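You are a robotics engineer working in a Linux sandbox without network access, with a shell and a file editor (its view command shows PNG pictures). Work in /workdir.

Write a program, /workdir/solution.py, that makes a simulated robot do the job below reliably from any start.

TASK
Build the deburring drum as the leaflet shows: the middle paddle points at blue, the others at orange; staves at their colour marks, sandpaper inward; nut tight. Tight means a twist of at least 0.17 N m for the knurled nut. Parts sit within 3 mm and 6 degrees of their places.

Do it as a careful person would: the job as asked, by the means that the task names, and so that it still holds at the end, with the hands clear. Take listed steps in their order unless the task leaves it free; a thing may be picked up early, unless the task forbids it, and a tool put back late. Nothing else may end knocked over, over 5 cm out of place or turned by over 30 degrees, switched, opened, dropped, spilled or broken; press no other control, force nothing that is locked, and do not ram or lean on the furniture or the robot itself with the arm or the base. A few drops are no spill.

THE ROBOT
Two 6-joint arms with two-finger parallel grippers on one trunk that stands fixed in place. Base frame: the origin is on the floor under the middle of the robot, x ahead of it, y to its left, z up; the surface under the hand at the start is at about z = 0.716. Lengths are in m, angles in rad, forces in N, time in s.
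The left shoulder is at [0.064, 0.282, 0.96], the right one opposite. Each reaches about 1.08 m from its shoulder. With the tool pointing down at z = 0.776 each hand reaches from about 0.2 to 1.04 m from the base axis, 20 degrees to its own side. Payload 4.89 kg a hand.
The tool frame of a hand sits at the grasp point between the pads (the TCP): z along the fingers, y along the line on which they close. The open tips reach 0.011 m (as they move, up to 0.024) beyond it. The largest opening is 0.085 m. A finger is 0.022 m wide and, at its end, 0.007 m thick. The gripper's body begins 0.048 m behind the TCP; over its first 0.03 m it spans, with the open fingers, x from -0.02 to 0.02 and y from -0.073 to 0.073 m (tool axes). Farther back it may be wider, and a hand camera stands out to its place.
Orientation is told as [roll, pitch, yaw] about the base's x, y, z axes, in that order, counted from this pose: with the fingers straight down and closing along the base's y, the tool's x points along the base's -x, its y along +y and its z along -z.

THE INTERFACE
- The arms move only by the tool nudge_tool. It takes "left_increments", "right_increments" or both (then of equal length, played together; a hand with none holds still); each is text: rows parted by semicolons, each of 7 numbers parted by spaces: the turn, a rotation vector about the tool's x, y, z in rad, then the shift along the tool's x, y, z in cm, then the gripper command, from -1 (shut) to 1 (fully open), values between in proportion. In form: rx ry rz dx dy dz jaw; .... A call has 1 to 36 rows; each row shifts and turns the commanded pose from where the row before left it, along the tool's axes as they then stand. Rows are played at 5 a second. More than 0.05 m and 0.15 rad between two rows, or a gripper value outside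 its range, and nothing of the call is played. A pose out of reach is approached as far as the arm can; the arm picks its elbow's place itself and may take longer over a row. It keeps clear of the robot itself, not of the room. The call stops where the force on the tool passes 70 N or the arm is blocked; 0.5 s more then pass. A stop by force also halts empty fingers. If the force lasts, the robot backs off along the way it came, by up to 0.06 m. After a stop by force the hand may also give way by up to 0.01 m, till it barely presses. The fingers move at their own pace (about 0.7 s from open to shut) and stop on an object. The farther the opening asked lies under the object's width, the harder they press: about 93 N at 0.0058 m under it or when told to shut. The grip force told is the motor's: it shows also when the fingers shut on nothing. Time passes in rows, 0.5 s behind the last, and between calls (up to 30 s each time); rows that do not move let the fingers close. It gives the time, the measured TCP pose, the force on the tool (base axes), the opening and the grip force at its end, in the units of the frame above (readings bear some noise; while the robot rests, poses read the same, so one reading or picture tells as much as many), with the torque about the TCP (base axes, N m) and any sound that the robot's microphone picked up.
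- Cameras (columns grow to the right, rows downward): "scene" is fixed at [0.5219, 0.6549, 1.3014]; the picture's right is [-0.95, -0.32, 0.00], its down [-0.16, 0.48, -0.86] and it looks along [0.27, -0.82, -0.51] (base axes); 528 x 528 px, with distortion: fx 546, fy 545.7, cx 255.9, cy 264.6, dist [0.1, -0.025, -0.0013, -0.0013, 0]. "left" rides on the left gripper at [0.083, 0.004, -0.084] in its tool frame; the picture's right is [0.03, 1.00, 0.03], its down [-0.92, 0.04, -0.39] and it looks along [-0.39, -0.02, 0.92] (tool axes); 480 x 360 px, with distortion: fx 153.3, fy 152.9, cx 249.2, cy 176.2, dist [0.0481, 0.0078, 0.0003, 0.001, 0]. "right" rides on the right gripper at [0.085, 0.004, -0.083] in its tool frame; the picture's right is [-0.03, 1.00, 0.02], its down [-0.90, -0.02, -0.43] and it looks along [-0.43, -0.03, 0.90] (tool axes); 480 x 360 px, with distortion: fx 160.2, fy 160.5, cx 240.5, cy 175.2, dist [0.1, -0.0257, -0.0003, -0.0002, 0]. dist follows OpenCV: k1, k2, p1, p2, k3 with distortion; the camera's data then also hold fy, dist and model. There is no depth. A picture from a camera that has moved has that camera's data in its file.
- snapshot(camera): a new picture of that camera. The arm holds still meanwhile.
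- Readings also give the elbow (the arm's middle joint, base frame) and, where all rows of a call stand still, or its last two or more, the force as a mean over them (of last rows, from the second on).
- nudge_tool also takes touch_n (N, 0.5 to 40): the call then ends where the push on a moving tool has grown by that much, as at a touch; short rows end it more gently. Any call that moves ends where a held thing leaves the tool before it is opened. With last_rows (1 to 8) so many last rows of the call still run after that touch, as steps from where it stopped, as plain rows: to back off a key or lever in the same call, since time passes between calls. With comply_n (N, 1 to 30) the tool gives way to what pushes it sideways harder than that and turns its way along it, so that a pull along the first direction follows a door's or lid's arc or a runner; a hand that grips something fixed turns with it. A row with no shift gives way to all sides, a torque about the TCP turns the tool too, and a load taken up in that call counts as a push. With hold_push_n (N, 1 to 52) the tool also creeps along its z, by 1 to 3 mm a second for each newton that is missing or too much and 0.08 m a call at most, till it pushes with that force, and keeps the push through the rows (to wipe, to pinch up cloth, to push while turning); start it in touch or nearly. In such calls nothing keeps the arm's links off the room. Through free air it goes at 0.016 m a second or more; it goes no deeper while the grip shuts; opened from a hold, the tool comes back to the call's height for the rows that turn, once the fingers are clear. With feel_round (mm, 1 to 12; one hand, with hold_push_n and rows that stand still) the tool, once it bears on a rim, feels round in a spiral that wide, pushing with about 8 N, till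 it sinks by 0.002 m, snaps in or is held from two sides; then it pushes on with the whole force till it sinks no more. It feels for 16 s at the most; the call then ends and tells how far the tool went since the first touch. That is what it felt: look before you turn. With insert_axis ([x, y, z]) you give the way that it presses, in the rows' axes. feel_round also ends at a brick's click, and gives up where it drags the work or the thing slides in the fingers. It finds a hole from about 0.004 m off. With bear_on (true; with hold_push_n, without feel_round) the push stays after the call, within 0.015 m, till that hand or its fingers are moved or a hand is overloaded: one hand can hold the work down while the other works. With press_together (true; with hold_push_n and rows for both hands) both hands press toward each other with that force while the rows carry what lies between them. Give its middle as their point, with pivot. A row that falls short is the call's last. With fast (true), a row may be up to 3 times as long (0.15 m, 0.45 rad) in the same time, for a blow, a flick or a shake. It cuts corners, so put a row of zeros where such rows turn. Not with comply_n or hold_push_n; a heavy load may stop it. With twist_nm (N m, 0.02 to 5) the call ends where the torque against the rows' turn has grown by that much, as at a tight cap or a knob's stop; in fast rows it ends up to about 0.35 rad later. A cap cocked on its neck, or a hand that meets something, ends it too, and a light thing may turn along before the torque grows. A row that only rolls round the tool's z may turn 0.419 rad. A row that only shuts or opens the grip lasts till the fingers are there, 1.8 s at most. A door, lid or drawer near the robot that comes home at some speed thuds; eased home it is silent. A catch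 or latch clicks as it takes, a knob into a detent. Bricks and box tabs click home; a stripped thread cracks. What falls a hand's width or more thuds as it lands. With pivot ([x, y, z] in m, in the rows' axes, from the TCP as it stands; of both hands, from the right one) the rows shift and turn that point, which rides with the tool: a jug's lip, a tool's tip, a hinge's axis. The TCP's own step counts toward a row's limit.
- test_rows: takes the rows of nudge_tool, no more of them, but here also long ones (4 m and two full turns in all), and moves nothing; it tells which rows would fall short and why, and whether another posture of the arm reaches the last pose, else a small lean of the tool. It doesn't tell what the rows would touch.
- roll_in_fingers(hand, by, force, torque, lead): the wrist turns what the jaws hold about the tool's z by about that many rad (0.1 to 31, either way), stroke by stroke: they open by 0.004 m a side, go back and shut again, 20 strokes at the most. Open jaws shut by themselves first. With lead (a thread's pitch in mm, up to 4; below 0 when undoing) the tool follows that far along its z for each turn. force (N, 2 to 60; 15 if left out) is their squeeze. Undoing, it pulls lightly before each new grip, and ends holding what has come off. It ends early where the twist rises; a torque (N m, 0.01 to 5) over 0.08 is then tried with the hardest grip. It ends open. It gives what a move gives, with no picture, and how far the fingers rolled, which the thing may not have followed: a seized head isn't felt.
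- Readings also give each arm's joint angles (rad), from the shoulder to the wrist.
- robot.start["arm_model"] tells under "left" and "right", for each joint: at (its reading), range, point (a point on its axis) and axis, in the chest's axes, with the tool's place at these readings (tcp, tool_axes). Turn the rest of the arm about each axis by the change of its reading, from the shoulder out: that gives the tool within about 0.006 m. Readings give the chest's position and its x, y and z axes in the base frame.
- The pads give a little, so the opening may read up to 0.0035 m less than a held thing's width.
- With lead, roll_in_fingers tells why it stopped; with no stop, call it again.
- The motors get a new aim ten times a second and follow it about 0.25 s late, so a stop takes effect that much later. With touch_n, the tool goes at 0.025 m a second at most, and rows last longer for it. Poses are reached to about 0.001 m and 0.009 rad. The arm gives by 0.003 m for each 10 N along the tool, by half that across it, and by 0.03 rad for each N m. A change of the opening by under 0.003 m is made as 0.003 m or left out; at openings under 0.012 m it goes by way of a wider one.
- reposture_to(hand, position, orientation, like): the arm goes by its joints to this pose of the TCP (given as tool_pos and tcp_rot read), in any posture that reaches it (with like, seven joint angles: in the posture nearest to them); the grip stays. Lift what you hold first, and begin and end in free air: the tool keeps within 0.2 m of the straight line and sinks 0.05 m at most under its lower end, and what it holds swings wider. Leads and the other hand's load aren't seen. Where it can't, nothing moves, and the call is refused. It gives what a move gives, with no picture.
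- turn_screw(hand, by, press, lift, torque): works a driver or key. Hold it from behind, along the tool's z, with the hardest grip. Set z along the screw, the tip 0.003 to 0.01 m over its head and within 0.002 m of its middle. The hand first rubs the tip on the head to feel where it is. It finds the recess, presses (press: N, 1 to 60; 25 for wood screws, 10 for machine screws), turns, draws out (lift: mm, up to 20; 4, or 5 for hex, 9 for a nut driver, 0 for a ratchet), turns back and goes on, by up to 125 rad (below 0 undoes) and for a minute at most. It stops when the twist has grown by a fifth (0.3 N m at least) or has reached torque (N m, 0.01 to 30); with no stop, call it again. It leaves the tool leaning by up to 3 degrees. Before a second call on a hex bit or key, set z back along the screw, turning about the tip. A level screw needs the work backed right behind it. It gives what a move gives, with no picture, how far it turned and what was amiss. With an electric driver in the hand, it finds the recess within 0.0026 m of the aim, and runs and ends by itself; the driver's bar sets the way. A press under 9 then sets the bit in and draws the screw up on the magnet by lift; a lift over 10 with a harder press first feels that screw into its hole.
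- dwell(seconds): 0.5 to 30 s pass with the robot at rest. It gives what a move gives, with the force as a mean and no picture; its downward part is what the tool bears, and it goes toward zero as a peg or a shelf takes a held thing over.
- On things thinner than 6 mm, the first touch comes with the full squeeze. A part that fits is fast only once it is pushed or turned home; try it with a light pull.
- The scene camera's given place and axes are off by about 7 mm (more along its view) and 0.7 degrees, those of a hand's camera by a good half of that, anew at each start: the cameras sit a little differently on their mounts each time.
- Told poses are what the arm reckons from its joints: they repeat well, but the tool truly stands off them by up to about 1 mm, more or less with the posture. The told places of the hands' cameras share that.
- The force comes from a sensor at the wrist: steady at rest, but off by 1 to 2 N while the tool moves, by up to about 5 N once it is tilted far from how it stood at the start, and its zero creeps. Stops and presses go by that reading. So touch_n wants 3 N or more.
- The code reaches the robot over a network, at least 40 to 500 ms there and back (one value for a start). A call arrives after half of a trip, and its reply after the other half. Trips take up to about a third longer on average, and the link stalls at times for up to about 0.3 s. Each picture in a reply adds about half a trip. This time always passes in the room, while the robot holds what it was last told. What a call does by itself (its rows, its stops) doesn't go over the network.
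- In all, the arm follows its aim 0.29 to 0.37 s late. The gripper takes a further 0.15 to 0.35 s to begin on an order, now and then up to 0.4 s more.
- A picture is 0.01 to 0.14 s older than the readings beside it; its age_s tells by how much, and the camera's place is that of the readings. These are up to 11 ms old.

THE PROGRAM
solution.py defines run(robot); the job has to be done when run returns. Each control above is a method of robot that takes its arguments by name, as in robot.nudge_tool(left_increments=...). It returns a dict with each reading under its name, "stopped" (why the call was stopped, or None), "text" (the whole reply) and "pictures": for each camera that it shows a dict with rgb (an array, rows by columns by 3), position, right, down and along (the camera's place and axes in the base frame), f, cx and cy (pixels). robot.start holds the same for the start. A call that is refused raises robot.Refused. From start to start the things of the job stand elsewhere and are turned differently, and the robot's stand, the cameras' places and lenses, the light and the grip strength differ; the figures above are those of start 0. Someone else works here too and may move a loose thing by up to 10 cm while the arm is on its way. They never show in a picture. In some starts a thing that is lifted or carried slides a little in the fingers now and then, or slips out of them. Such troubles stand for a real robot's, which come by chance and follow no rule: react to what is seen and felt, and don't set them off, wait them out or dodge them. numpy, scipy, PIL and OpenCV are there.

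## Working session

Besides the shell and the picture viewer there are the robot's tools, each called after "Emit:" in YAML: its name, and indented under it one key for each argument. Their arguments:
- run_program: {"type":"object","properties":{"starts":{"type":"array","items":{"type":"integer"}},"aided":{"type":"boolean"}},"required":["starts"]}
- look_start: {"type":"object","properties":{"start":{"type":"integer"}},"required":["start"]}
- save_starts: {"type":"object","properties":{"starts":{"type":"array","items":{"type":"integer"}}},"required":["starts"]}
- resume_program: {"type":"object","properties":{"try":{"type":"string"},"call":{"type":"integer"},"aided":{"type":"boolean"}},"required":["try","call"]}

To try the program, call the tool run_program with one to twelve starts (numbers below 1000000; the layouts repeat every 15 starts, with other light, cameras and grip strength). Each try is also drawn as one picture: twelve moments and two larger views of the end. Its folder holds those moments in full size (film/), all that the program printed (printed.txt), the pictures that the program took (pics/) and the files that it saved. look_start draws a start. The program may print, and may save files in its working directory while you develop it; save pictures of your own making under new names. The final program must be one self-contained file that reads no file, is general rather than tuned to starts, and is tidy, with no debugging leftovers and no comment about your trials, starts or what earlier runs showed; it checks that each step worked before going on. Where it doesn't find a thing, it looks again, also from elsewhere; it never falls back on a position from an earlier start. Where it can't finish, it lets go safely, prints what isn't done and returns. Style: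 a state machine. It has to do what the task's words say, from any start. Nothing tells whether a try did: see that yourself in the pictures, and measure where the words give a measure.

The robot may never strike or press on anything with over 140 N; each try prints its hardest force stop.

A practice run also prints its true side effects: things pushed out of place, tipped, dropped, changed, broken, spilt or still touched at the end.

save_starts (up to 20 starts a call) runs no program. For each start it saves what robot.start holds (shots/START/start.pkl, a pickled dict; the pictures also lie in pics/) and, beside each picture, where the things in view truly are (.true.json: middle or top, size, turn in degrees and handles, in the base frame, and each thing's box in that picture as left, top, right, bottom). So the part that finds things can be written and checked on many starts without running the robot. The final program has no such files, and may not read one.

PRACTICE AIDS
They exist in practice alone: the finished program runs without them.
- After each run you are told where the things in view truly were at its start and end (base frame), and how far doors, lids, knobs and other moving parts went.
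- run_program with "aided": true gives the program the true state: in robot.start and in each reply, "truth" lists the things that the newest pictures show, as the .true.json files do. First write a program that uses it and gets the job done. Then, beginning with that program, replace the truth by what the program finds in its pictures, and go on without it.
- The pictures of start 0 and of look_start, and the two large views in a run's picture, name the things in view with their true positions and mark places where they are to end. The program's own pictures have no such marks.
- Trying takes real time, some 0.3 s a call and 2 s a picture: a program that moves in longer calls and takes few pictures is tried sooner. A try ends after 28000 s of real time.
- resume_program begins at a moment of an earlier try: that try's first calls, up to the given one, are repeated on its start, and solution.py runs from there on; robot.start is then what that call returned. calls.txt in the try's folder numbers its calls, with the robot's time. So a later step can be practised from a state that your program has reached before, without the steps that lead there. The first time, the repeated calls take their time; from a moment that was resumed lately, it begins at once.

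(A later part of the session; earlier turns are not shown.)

```bash
cd /workdir; mkdir -p dev; cat > dev/lib0.py <<'E'
import numpy as np, cv2, pickle, time
from scipy.spatial.transform import Rotation as Rot
R0=np.diag([-1.,1,-1])
def RPY(r,p,y): return Rot.from_euler('xyz',[r,p,y]).as_matrix()@R0
class Arm:
    def __init__(s,robot,hand):
        s.r=robot; s.h=hand; s.jaw=1.0; s.upd(robot.start); s.n=0
    def upd(s,o):
        s.o=o
        s.p=np.array(o[s.h+'_tool_pos']); s.R=RPY(*o[s.h+'_tcp_rot'])
        return o
    def rows(s,rows,**kw):
        t='; '.join(' '.join('%.5f'%v for v in r) for r in rows)
        return s.upd(s.r.nudge_tool(**{s.h+'_increments':t},**kw))
    def plan(s,p,R,step=0.04,rstep=0.14):
        d=np.array(p)-s.p; rv=Rot.from_matrix(s.R.T@R).as_rotvec()
        n=int(max(1,np.ceil(np.linalg.norm(d)/step),np.ceil(np.linalg.norm(rv)/rstep)))
        out=[];Rc=s.R
        for i in range(n):
            out.append([*(rv/n),*(100*Rc.T@d/n),s.jaw]); Rc=Rc@Rot.from_rotvec(rv/n).as_matrix()
        return out
    def move(s,p,R=None,step=0.04,**kw):
        if R is None:R=s.R
        rows=s.plan(p,R,step)
        while rows:
            o=s.rows(rows[:36],**kw); rows=rows[36:]
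            if o['stopped']: print('STOP',o['stopped']);break
        print('move err mm',np.round(1000*(s.p-p),1),np.round(Rot.from_matrix(s.R.T@R).as_rotvec(),3),'t',o['time'],list(o['pictures']))
        return o
    def grip(s,w):
        s.jaw=max(-1,min(1,w/0.085*2-1))
        return s.rows([[0]*6+[s.jaw]])
    def snap(s,name,cam=None):
        o=s.r.snapshot(camera=cam or s.h)
        pickle.dump((o,s.o),open(name+'.pkl','wb'))
        return o
def truth(o,name): return [t for t in o['truth'] if t['name']==name]
E
cat > dev/e1.py <<'E'
def run(robot):
    print(robot.start['truth'])
    A=Arm(robot,'right')
    b=np.array(truth(robot.start,'drum base')[0]['centre']); z0=0.713
    o=A.move([b[0]-0.05,b[1],1.0],RPY(0,0,0)); print(o['text']); print(o.keys())
    o=A.snap('s0'); print(o['text'],o.keys())
    A.move([b[0]+0.05,b[1]-0.03,0.98],RPY(0,-0.5,-0.2)); A.snap('s1')
    A.move([b[0]+0.05,b[1],0.92],RPY(0,0,0)); A.snap('s2')
    A.move([b[0],b[1],0.92],RPY(0,0,1.5)); A.snap('s3')
    o=A.move([b[0],b[1],0.92],RPY(0,0,2.8)); A.snap('s4');print(o['text'])
E
cat dev/lib0.py dev/e1.py > solution.py
```

```text
(no output)
```

Emit:
run_program:
  starts: [7]
  aided: true

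```text
start 7: the program ran to its end; ended at 13 s after 10 calls; force stops 0; side effects: none; picture: runs/003_start7/film.png
truly, at the start (base frame, m): drum base middle [0.788, -0.113, 0.794], turned 113.0 degrees; sanding stave middle [0.749, 0.127, 0.765], turned -105.0 degrees; sanding stave middle [0.768, 0.205, 0.765], turned -104.0 degrees; sanding stave middle [0.695, 0.14, 0.765], turned -104.0 degrees; sanding stave middle [0.715, 0.219, 0.765], turned 76.0 degrees; sanding stave middle [0.822, 0.192, 0.765], turned 76.0 degrees; sanding stave middle [0.802, 0.113, 0.765], turned 76.0 degrees; drum paddle middle [0.59, -0.315, 0.724], turned 113.0 degrees; drum paddle middle [0.641, -0.031, 0.724], turned -49.0 degrees; drum paddle middle [0.608, -0.194, 0.724], turned 54.0 degrees; drum end disc middle [0.788, -0.296, 0.727], turned -7.0 degrees; ball bearing middle [0.595, -0.135, 0.717], turned 106.0 degrees; drive pulley middle [0.619, 0.152, 0.721], turned -90.0 degrees; knurled nut middle [0.673, -0.15, 0.721], turned -12.0 degrees; thumb nut middle [0.666, 0.275, 0.721], turned -131.0 degrees; thumb nut middle [0.752, 0.287, 0.721], turned -94.0 degrees
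truly, at the end (base frame, m): drum base middle [0.788, -0.113, 0.794], turned 113.0 degrees; sanding stave middle [0.749, 0.127, 0.765], turned -105.0 degrees; sanding stave middle [0.768, 0.205, 0.765], turned -104.0 degrees; sanding stave middle [0.695, 0.14, 0.765], turned -104.0 degrees; sanding stave middle [0.715, 0.219, 0.765], turned 76.0 degrees; sanding stave middle [0.822, 0.192, 0.765], turned 76.0 degrees; sanding stave middle [0.802, 0.113, 0.765], turned 76.0 degrees; drum paddle middle [0.59, -0.315, 0.724], turned 113.0 degrees; drum paddle middle [0.641, -0.031, 0.724], turned -49.0 degrees; drum paddle middle [0.608, -0.194, 0.724], turned 54.0 degrees; drum end disc middle [0.788, -0.296, 0.727], turned -7.0 degrees; ball bearing middle [0.595, -0.135, 0.717], turned 106.0 degrees; drive pulley middle [0.619, 0.152, 0.721], turned -90.0 degrees; knurled nut middle [0.673, -0.15, 0.721], turned -12.0 degrees; thumb nut middle [0.666, 0.275, 0.721], turned -131.0 degrees; leaflet middle [1.033, -0.077, 0.826], turned -97.0 degrees
'foot_top_z': [0.713, 0.728]}, {'name': 'thumb nut', 'centre': [0.752, 0.287, 0.721], 'size': [0.032, 0.032, 0.016], 'yaw': -94.0, 'tilt': 0, 'foot_top_z': [0.713, 0.728]}]
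move err mm [-0.6  0.3 -0.4] [-0.002 -0.002  0.   ] t 1.9 []
time: 1.9
left_tool_pos: [0.6401, 0.2279, 0.9692]
left_tcp_rot: [0.0, 0.0, 0.0]
left_force: [0.0, 0.1, -0.2]
left_moment: [-0.02, 0.0, 0.01]
left_grip_width: 0.0851
left_gripper_force: 0.2
left_joint angles: [0.099, 0.323, 0.0, 1.646, 1.969, 1.571, 0.099]
left_elbow: [0.1938, 0.4002, 1.363]
right_tool_pos: [0.7374, -0.1127, 0.9996]
right_tcp_rot: [-0.002, 0.002, 0.0]
right_force: [-0.9, -0.6, 0.0]
right_moment: [0.08, -0.13, -0.01]
right_grip_width: 0.0851
right_gripper_force: 0.1
right_joint angles: [0.244, 0.616, 0.0, 1.121, 1.735, 1.573, 0.244]
right_elbow: [0.297, -0.3531, 1.3069]
right joints allow a turn about the tool's z of: [2.793, -3.316]
chest position: [-0.0001, -0.0, 0.9599]
chest axes: [[1.0, 0.0001, 0.0001], [-0.0001, 1.0, 0.0], [-0.0001, 0.0, 1.0]]
dict_keys(['stopped', 'text', 'time', 'left_tool_pos', 'left_tcp_rot', 'left_force', 'left_moment', 'left_grip_width', 'left_gripper_force', 'left_joint angles', 'left_elbow', 'right_tool_pos', 'right_tcp_rot', 'right_force', 'right_moment', 'right_grip_width', 'right_gripper_force', 'right_joint angles', 'right_elbow', "right joints allow a turn about the tool's z of", 'chest position', 'chest axes', 'truth', 'pictures'])
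taken dict_keys(['stopped', 'text', 'taken', 'truth', 'pictures'])
move err mm [ 0.5 -0.7  1.1] [ 0.003  0.001 -0.001] t 3.9 []
move err mm [ 0.2 -0.2  0.5] [-0.003  0.005 -0.002] t 5.9 []
move err mm [0.1 0.5 0. ] [ 0.002  0.002 -0.001] t 9.4 []
move err mm [ 0.1  0.4 -0.7] [ 0.003  0.004 -0.001] t 12.7 []
time: 12.7
left_tool_pos: [0.6403, 0.2276, 0.969]
left_tcp_rot: [0.0, 0.0, 0.0]
left_force: [0.0, -0.3, 0.1]
left_moment: [0.03, 0.0, 0.01]
left_grip_width: 0.0851
left_gripper_force: 0.0
left_joint angles: [0.099, 0.325, 0.0, 1.644, 1.969, 1.571, 0.099]
left_elbow: [0.1938, 0.4002, 1.363]
right_tool_pos: [0.7881, -0.1126, 0.9193]
right_tcp_rot: [0.003, -0.004, 2.799]
right_force: [0.6, -0.3, 0.4]
right_moment: [0.05, 0.08, -0.01]
right_grip_width: 0.0851
right_gripper_force: 0.1
right_joint angles: [0.229, 0.785, 0.0, 1.038, 1.82, 1.571, -2.571]
right_elbow: [0.351, -0.3451, 1.26]
right joints allow a turn about the tool's z of: [5.585, -0.349]
chest position: [-0.0, -0.0, 0.9599]
chest axes: [[1.0, 0.0, 0.0], [0.0, 1.0, 0.0], [0.0, 0.0, 1.0]]
```

View /workdir/runs/002_start7/pics/000_scene.png

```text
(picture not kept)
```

```bash
cd /workdir; ls -R runs/003_start7 | head -50; cat > dev/mont.py <<'E'
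import sys
from PIL import Image
out,cols,sc=sys.argv[1],int(sys.argv[2]),float(sys.argv[3]); fs=sys.argv[4:]
ims=[Image.open(f).convert('RGB') for f in fs]
ims=[i.resize((int(i.width*sc),int(i.height*sc)),Image.LANCZOS) for i in ims]
w=max(i.width for i in ims);h=max(i.height for i in ims)
W=Image.new('RGB',(w*cols,h*((len(ims)+cols-1)//cols)))
for k,i in enumerate(ims): W.paste(i,((k%cols)*w,(k//cols)*h))
W.save(out)
E
python3 dev/mont.py v/a.png 2 2 runs/003_start7/pics/00[1-4]*right.png; grep -o "{'name': 'leaflet[^}]*}" runs/003_start7/printed.txt
```

```text
runs/003_start7:
calls.txt
film
film.png
pics
printed.txt
s0.pkl
s1.pkl
s2.pkl
s3.pkl
s4.pkl
solution.py

runs/003_start7/film:
00_0s.png
01_0s.png
02_6s.png
03_6s.png
04_6s.png
05_6s.png
06_13s.png
07_13s.png
08_13s.png
09_13s.png
10_13s.png
11_13s.png

runs/003_start7/pics:
000_left.json
000_left.png
000_right.json
000_right.png
000_scene.json
000_scene.png
002_right.json
002_right.png
004_right.json
004_right.png
007_right.json
007_right.png
009_right.json
009_right.png
012_right.json
012_right.png
```

View /workdir/v/a.png

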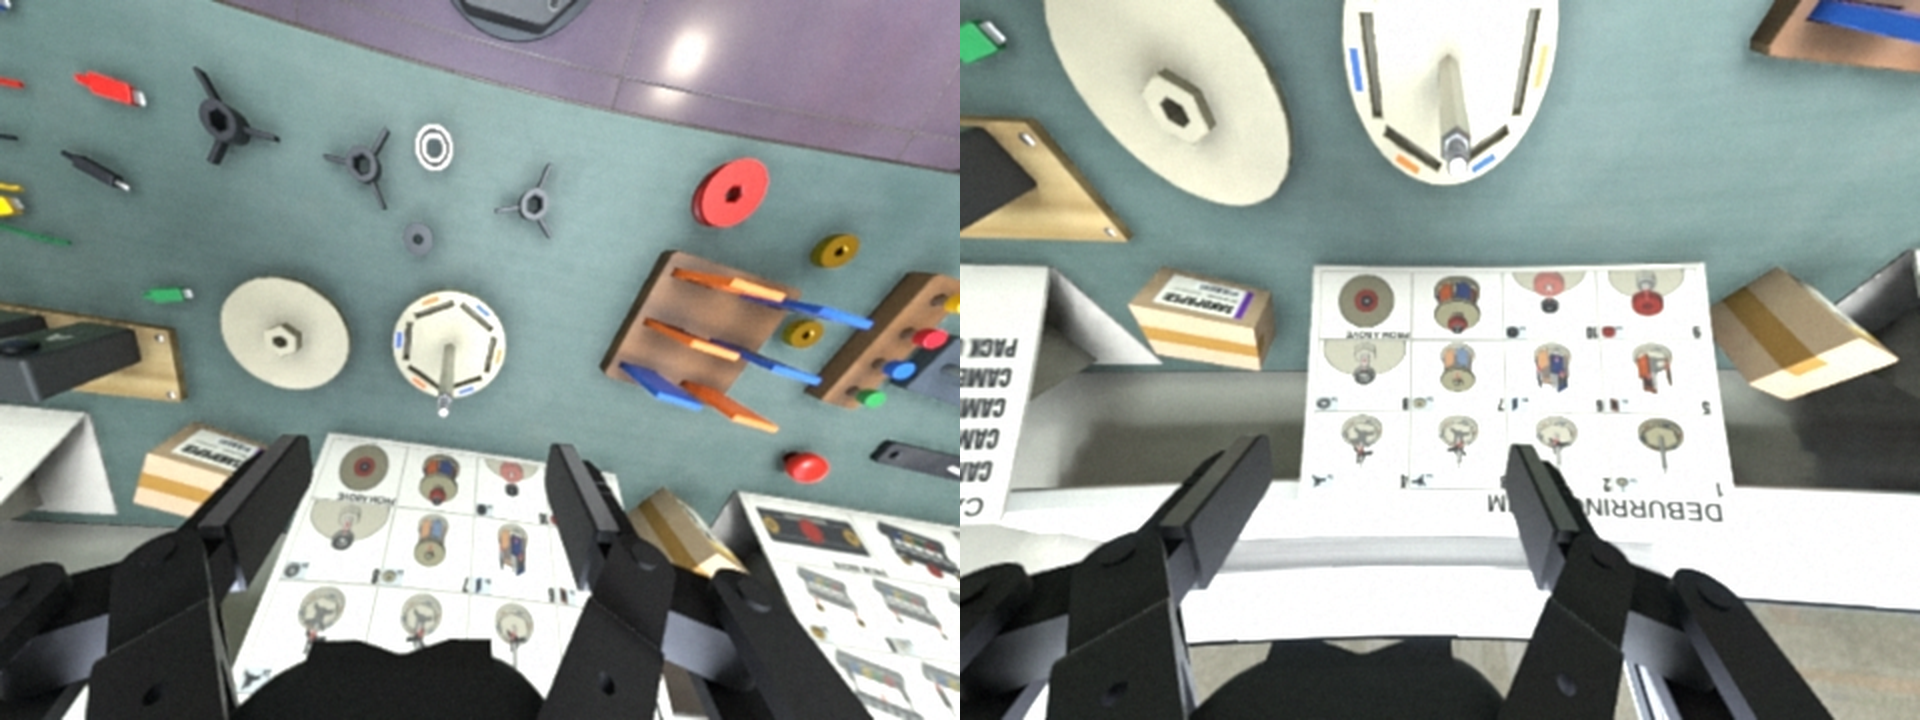

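```bash
cd /workdir; python3 -c "
import pickle
o,_=pickle.load(open('runs/003_start7/s1.pkl','rb'))
for t in o['truth']: print(t)
"; cat runs/003_start7/calls.txt | cut -c1-200; python3 dev/mont.py v/a.png 2 2 runs/003_start7/pics/007*right.png runs/003_start7/pics/009*right.png runs/003_start7/pics/012*right.png runs/003_start7/film/11*
```

```text
{'name': 'drum base', 'centre': [0.788, -0.113, 0.794], 'size': [0.129, 0.129, 0.163], 'yaw': 113.0, 'tilt': 0, 'foot_top_z': [0.713, 0.876]}
{'name': 'sanding stave', 'centre': [0.749, 0.127, 0.765], 'size': [0.046, 0.006, 0.093], 'yaw': -105.0, 'tilt': 0, 'foot_top_z': [0.718, 0.811]}
{'name': 'sanding stave', 'centre': [0.768, 0.205, 0.765], 'size': [0.046, 0.006, 0.093], 'yaw': -104.0, 'tilt': 0, 'foot_top_z': [0.718, 0.811]}
{'name': 'sanding stave', 'centre': [0.695, 0.14, 0.765], 'size': [0.046, 0.006, 0.093], 'yaw': -104.0, 'tilt': 0, 'foot_top_z': [0.718, 0.811]}
{'name': 'sanding stave', 'centre': [0.715, 0.219, 0.765], 'size': [0.046, 0.006, 0.093], 'yaw': 76.0, 'tilt': 0, 'foot_top_z': [0.718, 0.811]}
{'name': 'sanding stave', 'centre': [0.822, 0.192, 0.765], 'size': [0.046, 0.006, 0.093], 'yaw': 76.0, 'tilt': 0, 'foot_top_z': [0.718, 0.811]}
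{'name': 'sanding stave', 'centre': [0.802, 0.113, 0.765], 'size': [0.046, 0.006, 0.093], 'yaw': 76.0, 'tilt': 0, 'foot_top_z': [0.718, 0.811]}
{'name': 'drum paddle', 'centre': [0.59, -0.315, 0.724], 'size': [0.066, 0.057, 0.022], 'yaw': 113.0, 'tilt': 0, 'foot_top_z': [0.713, 0.735]}
{'name': 'drum paddle', 'centre': [0.641, -0.031, 0.724], 'size': [0.066, 0.057, 0.022], 'yaw': -49.0, 'tilt': 0, 'foot_top_z': [0.713, 0.735]}
{'name': 'drum paddle', 'centre': [0.608, -0.194, 0.724], 'size': [0.066, 0.057, 0.022], 'yaw': 54.0, 'tilt': 0, 'foot_top_z': [0.713, 0.735]}
{'name': 'drum end disc', 'centre': [0.788, -0.296, 0.727], 'size': [0.129, 0.129, 0.03], 'yaw': -7.0, 'tilt': 0, 'foot_top_z': [0.713, 0.742]}
{'name': 'ball bearing', 'centre': [0.595, -0.135, 0.717], 'size': [0.034, 0.034, 0.01], 'yaw': 106.0, 'tilt': 0, 'foot_top_z': [0.713, 0.722]}
{'name': 'drive pulley', 'centre': [0.619, 0.152, 0.721], 'size': [0.054, 0.054, 0.017], 'yaw': -90.0, 'tilt': 0, 'foot_top_z': [0.713, 0.73]}
{'name': 'knurled nut', 'centre': [0.673, -0.15, 0.721], 'size': [0.032, 0.032, 0.016], 'yaw': -12.0, 'tilt': 0, 'foot_top_z': [0.713, 0.728]}
{'name': 'thumb nut', 'centre': [0.666, 0.275, 0.721], 'size': [0.032, 0.032, 0.016], 'yaw': -131.0, 'tilt': 0, 'foot_top_z': [0.713, 0.728]}
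{'name': 'thumb nut', 'centre': [0.752, 0.287, 0.721], 'size': [0.032, 0.032, 0.016], 'yaw': -94.0, 'tilt': 0, 'foot_top_z': [0.713, 0.728]}
1 1.9 s nudge_tool
2 2.2 s snapshot
3 3.9 s nudge_tool
4 4.2 s snapshot
5 5.9 s nudge_tool
6 6.2 s snapshot
7 9.4 s nudge_tool
8 9.7 s snapshot
9 12.7 s nudge_tool
10 12.9 s snapshot
```

View /workdir/v/a.png

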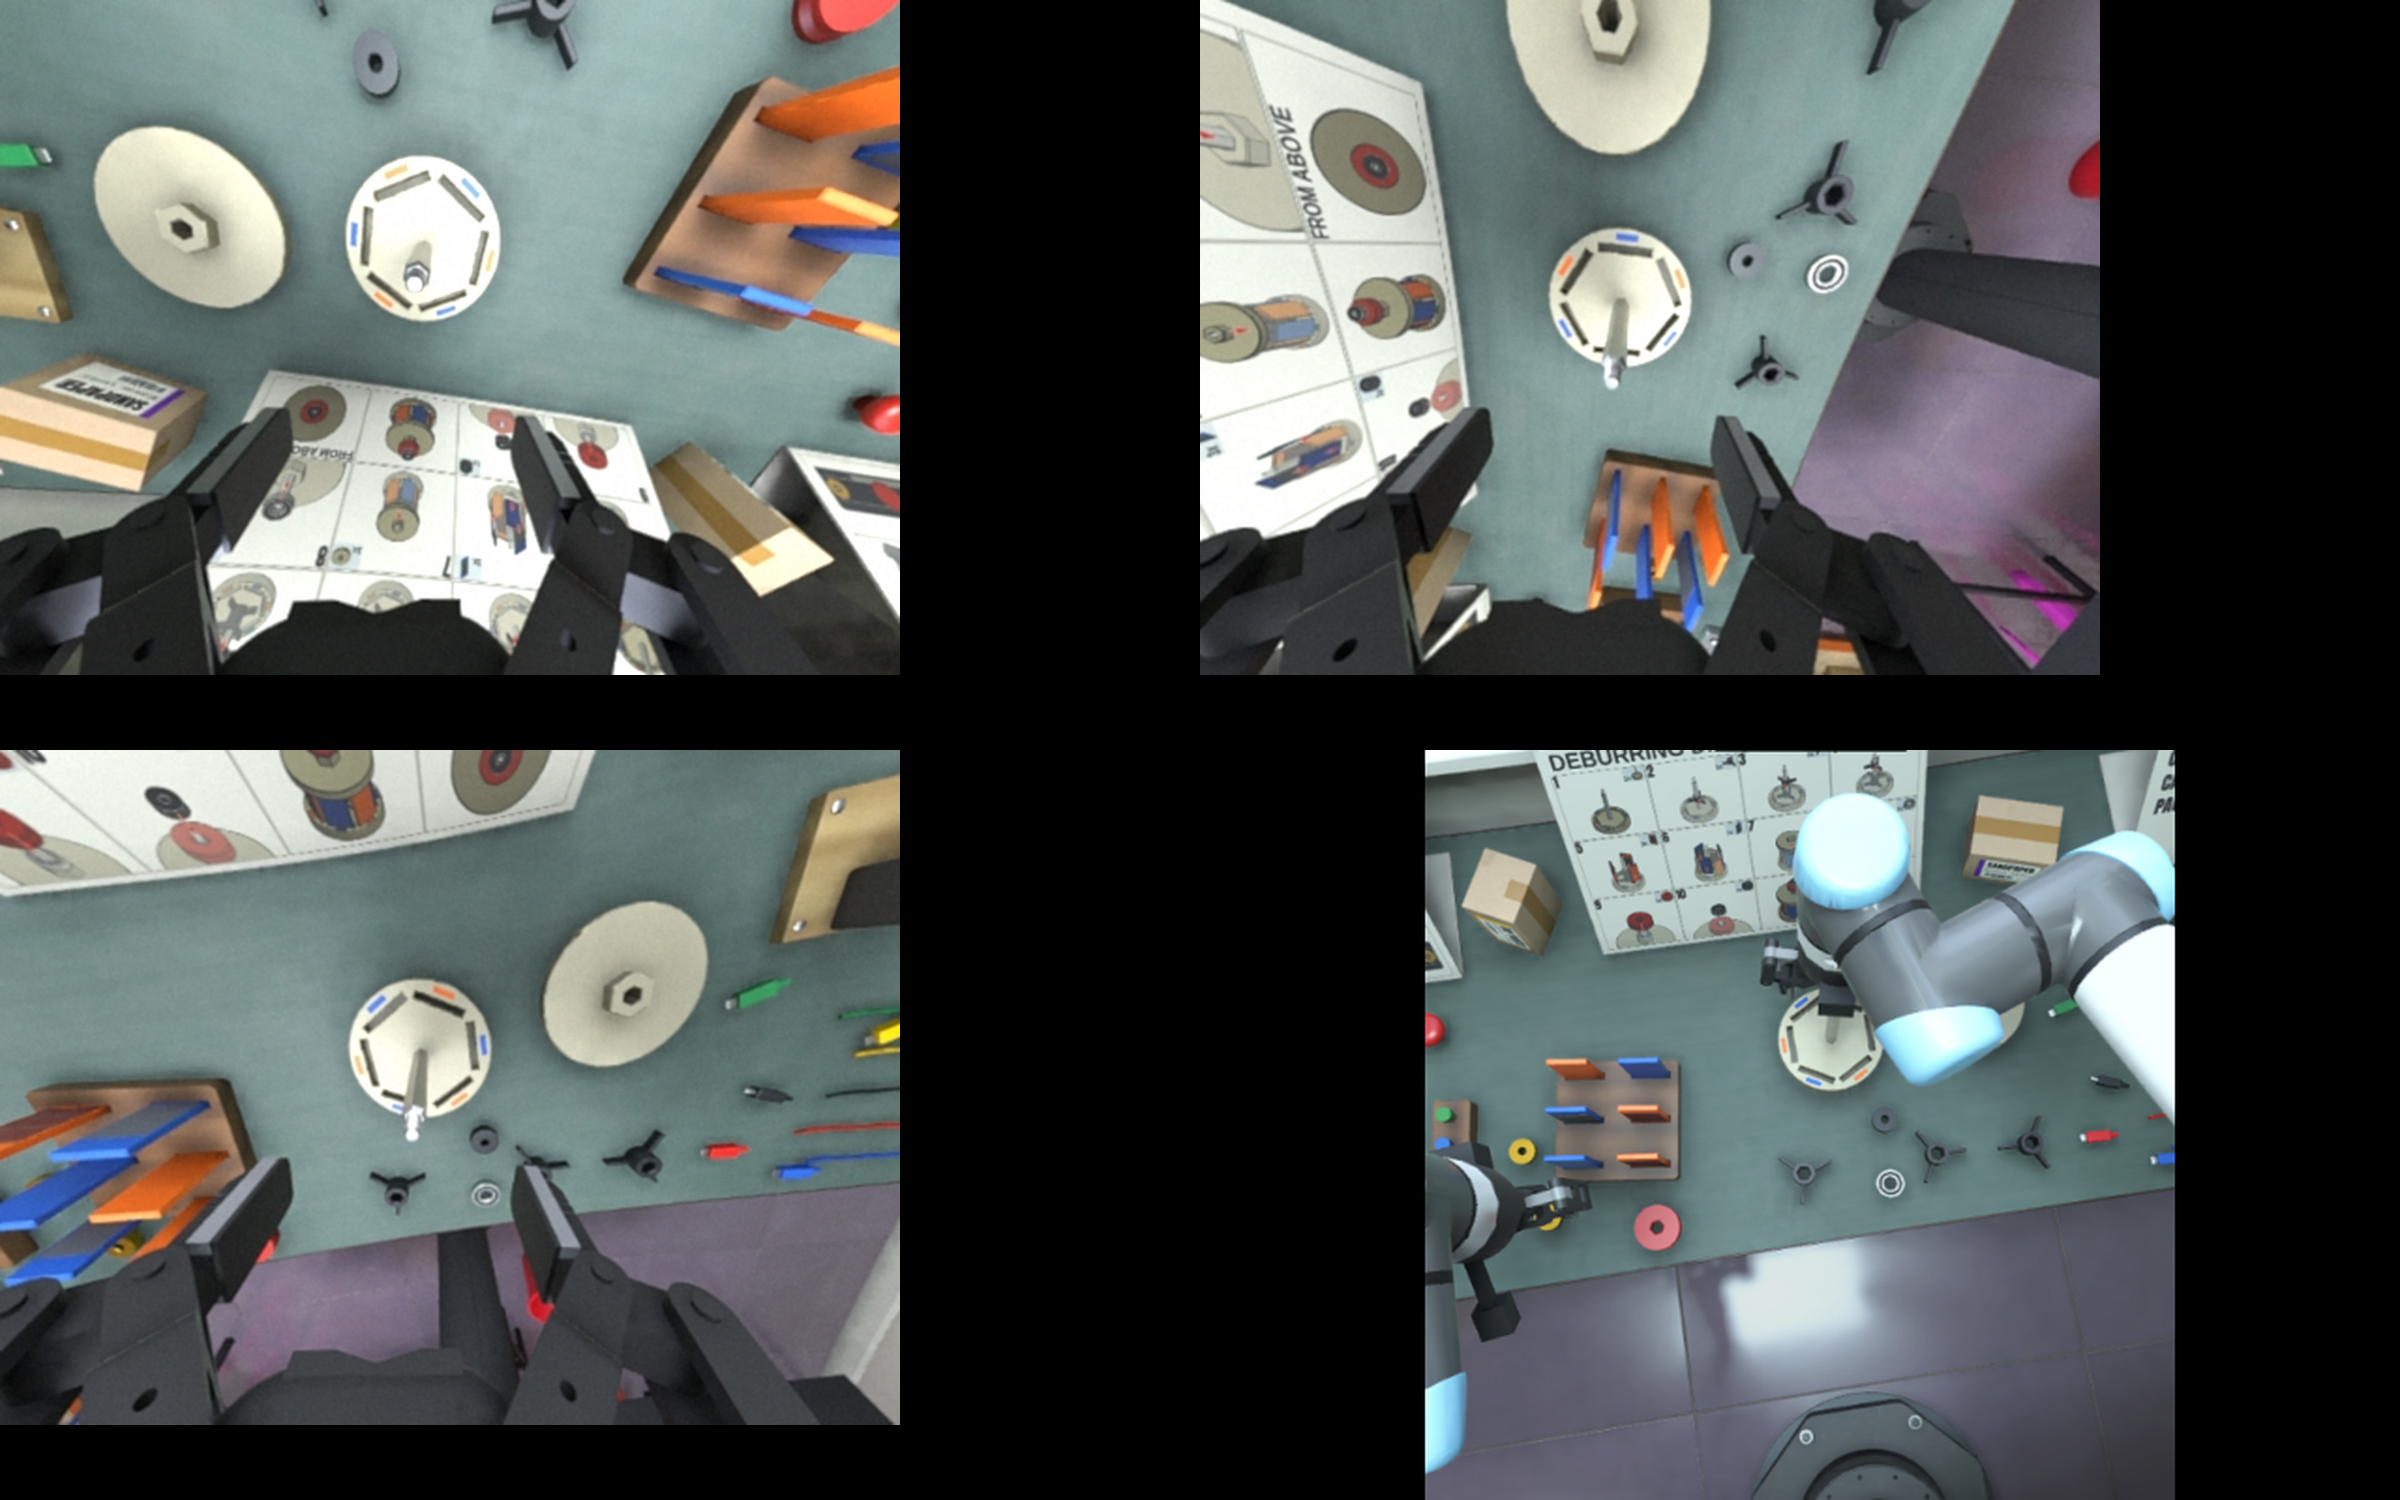

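```bash
cd /workdir; cat > dev/cam.py <<'E'
import numpy as np, cv2, pickle
class Cam:
    def __init__(s,p):
        s.rgb=np.asarray(p['rgb']); s.p=np.array(p['position'],float)
        R=np.array([p['right'],p['down'],p['along']],float).T
        u,_,v=np.linalg.svd(R); s.R=u@v
        s.K=np.array([[p['f'],0,p['cx']],[0,p.get('fy',p['f']),p['cy']],[0,0,1.]]); s.d=np.array(p.get('dist',[0]*5),float)
    def proj(s,P):
        P=np.asarray(P,float); Q=(P-s.p)@s.R
        x=Q[...,0]/Q[...,2];y=Q[...,1]/Q[...,2];r=x*x+y*y;k1,k2,p1,p2,k3=s.d
        f=1+k1*r+k2*r*r+k3*r**3
        return np.stack([s.K[0,0]*(x*f+2*p1*x*y+p2*(r+2*x*x))+s.K[0,2],s.K[1,1]*(y*f+p1*(r+2*y*y)+2*p2*x*y)+s.K[1,2]],-1)
    def ray(s,uv):
        uv=np.asarray(uv,float)
        n=cv2.undistortPointsIter(uv.reshape(-1,1,2),s.K,s.d,None,None,(3,50,1e-9)).reshape(-1,2)
        d=np.c_[n,np.ones(len(n))]@s.R.T
        return (d/np.linalg.norm(d,axis=1)[:,None]).reshape(uv.shape[:-1]+(3,))
    def onz(s,uv,z):
        d=s.ray(uv); return s.p+d*((z-s.p[2])/d[...,2])[...,None]
    def rect(s,o,u,v,w,h,res):
        a=(np.arange(int(w/res))+.5)*res-w/2;b=(np.arange(int(h/res))+.5)*res-h/2
        P=np.array(o)+a[None,:,None]*np.array(u)+b[:,None,None]*np.array(v)
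        m=s.proj(P).astype(np.float32)
        return cv2.remap(s.rgb,m[...,0],m[...,1],cv2.INTER_CUBIC)
def load(f):
    o,prev=pickle.load(open(f,'rb')); c=Cam(list(o['pictures'].values())[0]); c.truth=o.get('truth'); c.prev=prev; return c
def tri(cs,uvs):
    A=np.zeros((3,3));b=np.zeros(3)
    for c,uv in zip(cs,uvs):
        d=c.ray(uv);M=np.eye(3)-np.outer(d,d);A+=M;b+=M@c.p
    return np.linalg.solve(A,b)
def save(f,im): cv2.imwrite(f,np.ascontiguousarray(im[...,::-1]) if im.ndim==3 else im)
E
cd dev; python3 -c "
from cam import *
c=load('../runs/003_start7/s1.pkl')
a=c.onz([(1314-960)/2,266/2],0.713);b=c.onz([(1703-960)/2,263/2],0.713);print(a,b,np.linalg.norm(a-b))
for z in (0.92,0.93,0.94,0.95):
  a2=c.onz([(1297-960)/2,537/2],z);b2=c.onz([(1740-960)/2,537/2],z);print(a2,b2,np.linalg.norm(a2-b2))
"
```

```text
[ 0.9173221  -0.26915459  0.713     ] [0.97662304 0.13527279 0.713     ] 0.40875189148862917
[ 1.18394316 -0.35884548  0.92      ] [1.22181759 0.18317554 0.92      ] 0.5433426699500836
[ 1.13590457 -0.33321897  0.93      ] [1.16975409 0.15120152 0.93      ] 0.4856016848331779
[ 1.08786598 -0.30759245  0.94      ] [1.11769058 0.1192275  0.94      ] 0.4278606997162726
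[ 1.03982738 -0.28196594  0.95      ] [1.06562707 0.08725348 0.95      ] 0.3701197145993667
```

```bash
cd /workdir; cat > dev/e1.py <<'E'
def run(robot):
    A=Arm(robot,'right')
    b=np.array(truth(robot.start,'drum base')[0]['centre']); z0=0.713
    A.move([b[0],b[1],1.02],RPY(0,0,2.9))
    o=np.array([0.947,-0.067,0.713]);u=np.array([-0.145,-0.989,0]);hf=np.array([0.989,-0.145,0])
    up=hf*0.52+np.array([0,0,0.854]); n=-hf*0.854+np.array([0,0,0.52])
    a=np.radians(46); z=hf*np.sin(a)-np.array([0,0,np.cos(a)]); x=hf*np.cos(a)+np.array([0,0,np.sin(a)])
    R=np.c_[x,np.cross(z,x),z]
    k=0
    for h,us in ((0.21,(-0.1,0.0,0.1)),(0.145,(0.12,-0.13))):
      for uu in us:
        c=o+u*uu+up*h+n*0.10
        p=c-R@np.array([0.085,0,-0.084]); print(p)
        A.move(p+[-0.02,0,0.12],R);A.move(p,R,step=0.02); A.snap('l%d'%k);k+=1;A.move(p+[-0.02,0,0.12],R)
E
cat dev/lib0.py dev/e1.py > solution.py
```

```text
(no output)
```

Emit:
run_program:
  starts: [7]
  aided: true

```text
start 7: the program ran to its end; ended at 37 s after 21 calls; force stops 0; side effects: none; picture: runs/004_start7/film.png
truly, at the start (base frame, m): drum base middle [0.788, -0.113, 0.794], turned 113.0 degrees; sanding stave middle [0.749, 0.127, 0.765], turned -105.0 degrees; sanding stave middle [0.768, 0.205, 0.765], turned -104.0 degrees; sanding stave middle [0.695, 0.14, 0.765], turned -104.0 degrees; sanding stave middle [0.715, 0.219, 0.765], turned 76.0 degrees; sanding stave middle [0.822, 0.192, 0.765], turned 76.0 degrees; sanding stave middle [0.802, 0.113, 0.765], turned 76.0 degrees; drum paddle middle [0.59, -0.315, 0.724], turned 113.0 degrees; drum paddle middle [0.641, -0.031, 0.724], turned -49.0 degrees; drum paddle middle [0.608, -0.194, 0.724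], turned 54.0 degrees; drum end disc middle [0.788, -0.296, 0.727], turned -7.0 degrees; ball bearing middle [0.595, -0.135, 0.717], turned 106.0 degrees; drive pulley middle [0.619, 0.152, 0.721], turned -90.0 degrees; knurled nut middle [0.673, -0.15, 0.721], turned -12.0 degrees; thumb nut middle [0.666, 0.275, 0.721], turned -131.0 degrees; thumb nut middle [0.752, 0.287, 0.721], turned -94.0 degrees
truly, at the end (base frame, m): drum base middle [0.796, -0.121, 0.794], turned 113.0 degrees; sanding stave middle [0.749, 0.127, 0.765], turned -105.0 degrees; sanding stave middle [0.768, 0.205, 0.765], turned -104.0 degrees; sanding stave middle [0.695, 0.14, 0.765], turned -104.0 degrees; sanding stave middle [0.715, 0.219, 0.765], turned 76.0 degrees; sanding stave middle [0.822, 0.192, 0.765], turned 76.0 degrees; sanding stave middle [0.802, 0.113, 0.765], turned 76.0 degrees; drum paddle middle [0.59, -0.315, 0.724], turned 113.0 degrees; drum paddle middle [0.641, -0.031, 0.724], turned -49.0 degrees; drum paddle middle [0.608, -0.194, 0.724], turned 54.0 degrees; drum end disc middle [0.788, -0.296, 0.727], turned -7.0 degrees; ball bearing middle [0.595, -0.135, 0.717], turned 106.0 degrees; drive pulley middle [0.619, 0.152, 0.721], turned -90.0 degrees; knurled nut middle [0.673, -0.15, 0.721], turned -12.0 degrees; leaflet middle [1.033, -0.077, 0.826], turned -97.0 degrees; stock box middle [1.043, 0.216, 0.764], turned -35.0 degrees
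move err mm [-0.5 -0.2  0. ] [ 0.    -0.002 -0.003] t 5.0 []
[0.98640162 0.02824911 0.82484481]
move err mm [-0.8  1.   0.4] [-0.005  0.007  0.001] t 7.3 []
move err mm [ 1.6 -0.1  9.2] [-0.002 -0.017 -0.007] t 9.6 []
move err mm [ 1.2 -0.2 -9.9] [0.003 0.012 0.008] t 11.3 []
[ 0.97190162 -0.07065089  0.82484481]
move err mm [-0.7 -0.   1.3] [-0.001 -0.    -0.004] t 13.0 []
move err mm [ 0.6 -0.5 -0.3] [0.006 0.004 0.001] t 15.4 []
move err mm [-1.4  0.1 -0.5] [-0.001 -0.     0.008] t 17.4 []
[ 0.95740162 -0.16955089  0.82484481]
move err mm [ 0.4  0.1 -0.2] [-0.003 -0.003 -0.004] t 18.9 []
move err mm [0.2 0.6 0.2] [-0.001 -0.002 -0.004] t 21.1 []
move err mm [-0.5 -0.5 -0.6] [0.004 0.006 0.001] t 23.1 []
[ 0.92107342 -0.18442989  0.76933481]
move err mm [ 1.   0.1 -0.1] [-0.003 -0.007 -0.006] t 24.5 []
move err mm [-0.5  0.2  1.2] [-0.001 -0.     0.006] t 26.7 []
move err mm [ 0.2 -0.4 -0.6] [0.002 0.006 0.001] t 28.7 []
[0.95732342 0.06282011 0.76933481]
move err mm [ 1.1 -0.7  1.2] [ 0.001 -0.003 -0.001] t 31.8 []
move err mm [-1.5  0.8 -0.4] [ 0.001 -0.003 -0.001] t 34.9 []
move err mm [ 0.3 -0.5 -0.8] [-0.003  0.002 -0.001] t 36.8 []
```

```bash
cd /workdir; python3 - <<'E'
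from PIL import Image
import glob
fs=sorted(glob.glob('runs/004_start7/pics/*right.png'))[1:]
W=Image.new('RGB',(1920,1500))
for k,f in enumerate(fs):
    W.paste(Image.open(f).crop((0,0,480,250)).resize((960,500),Image.LANCZOS),((k%2)*960,(k//2)*500))
W.save('v/a.png')
E
```

```text
(no output)
```

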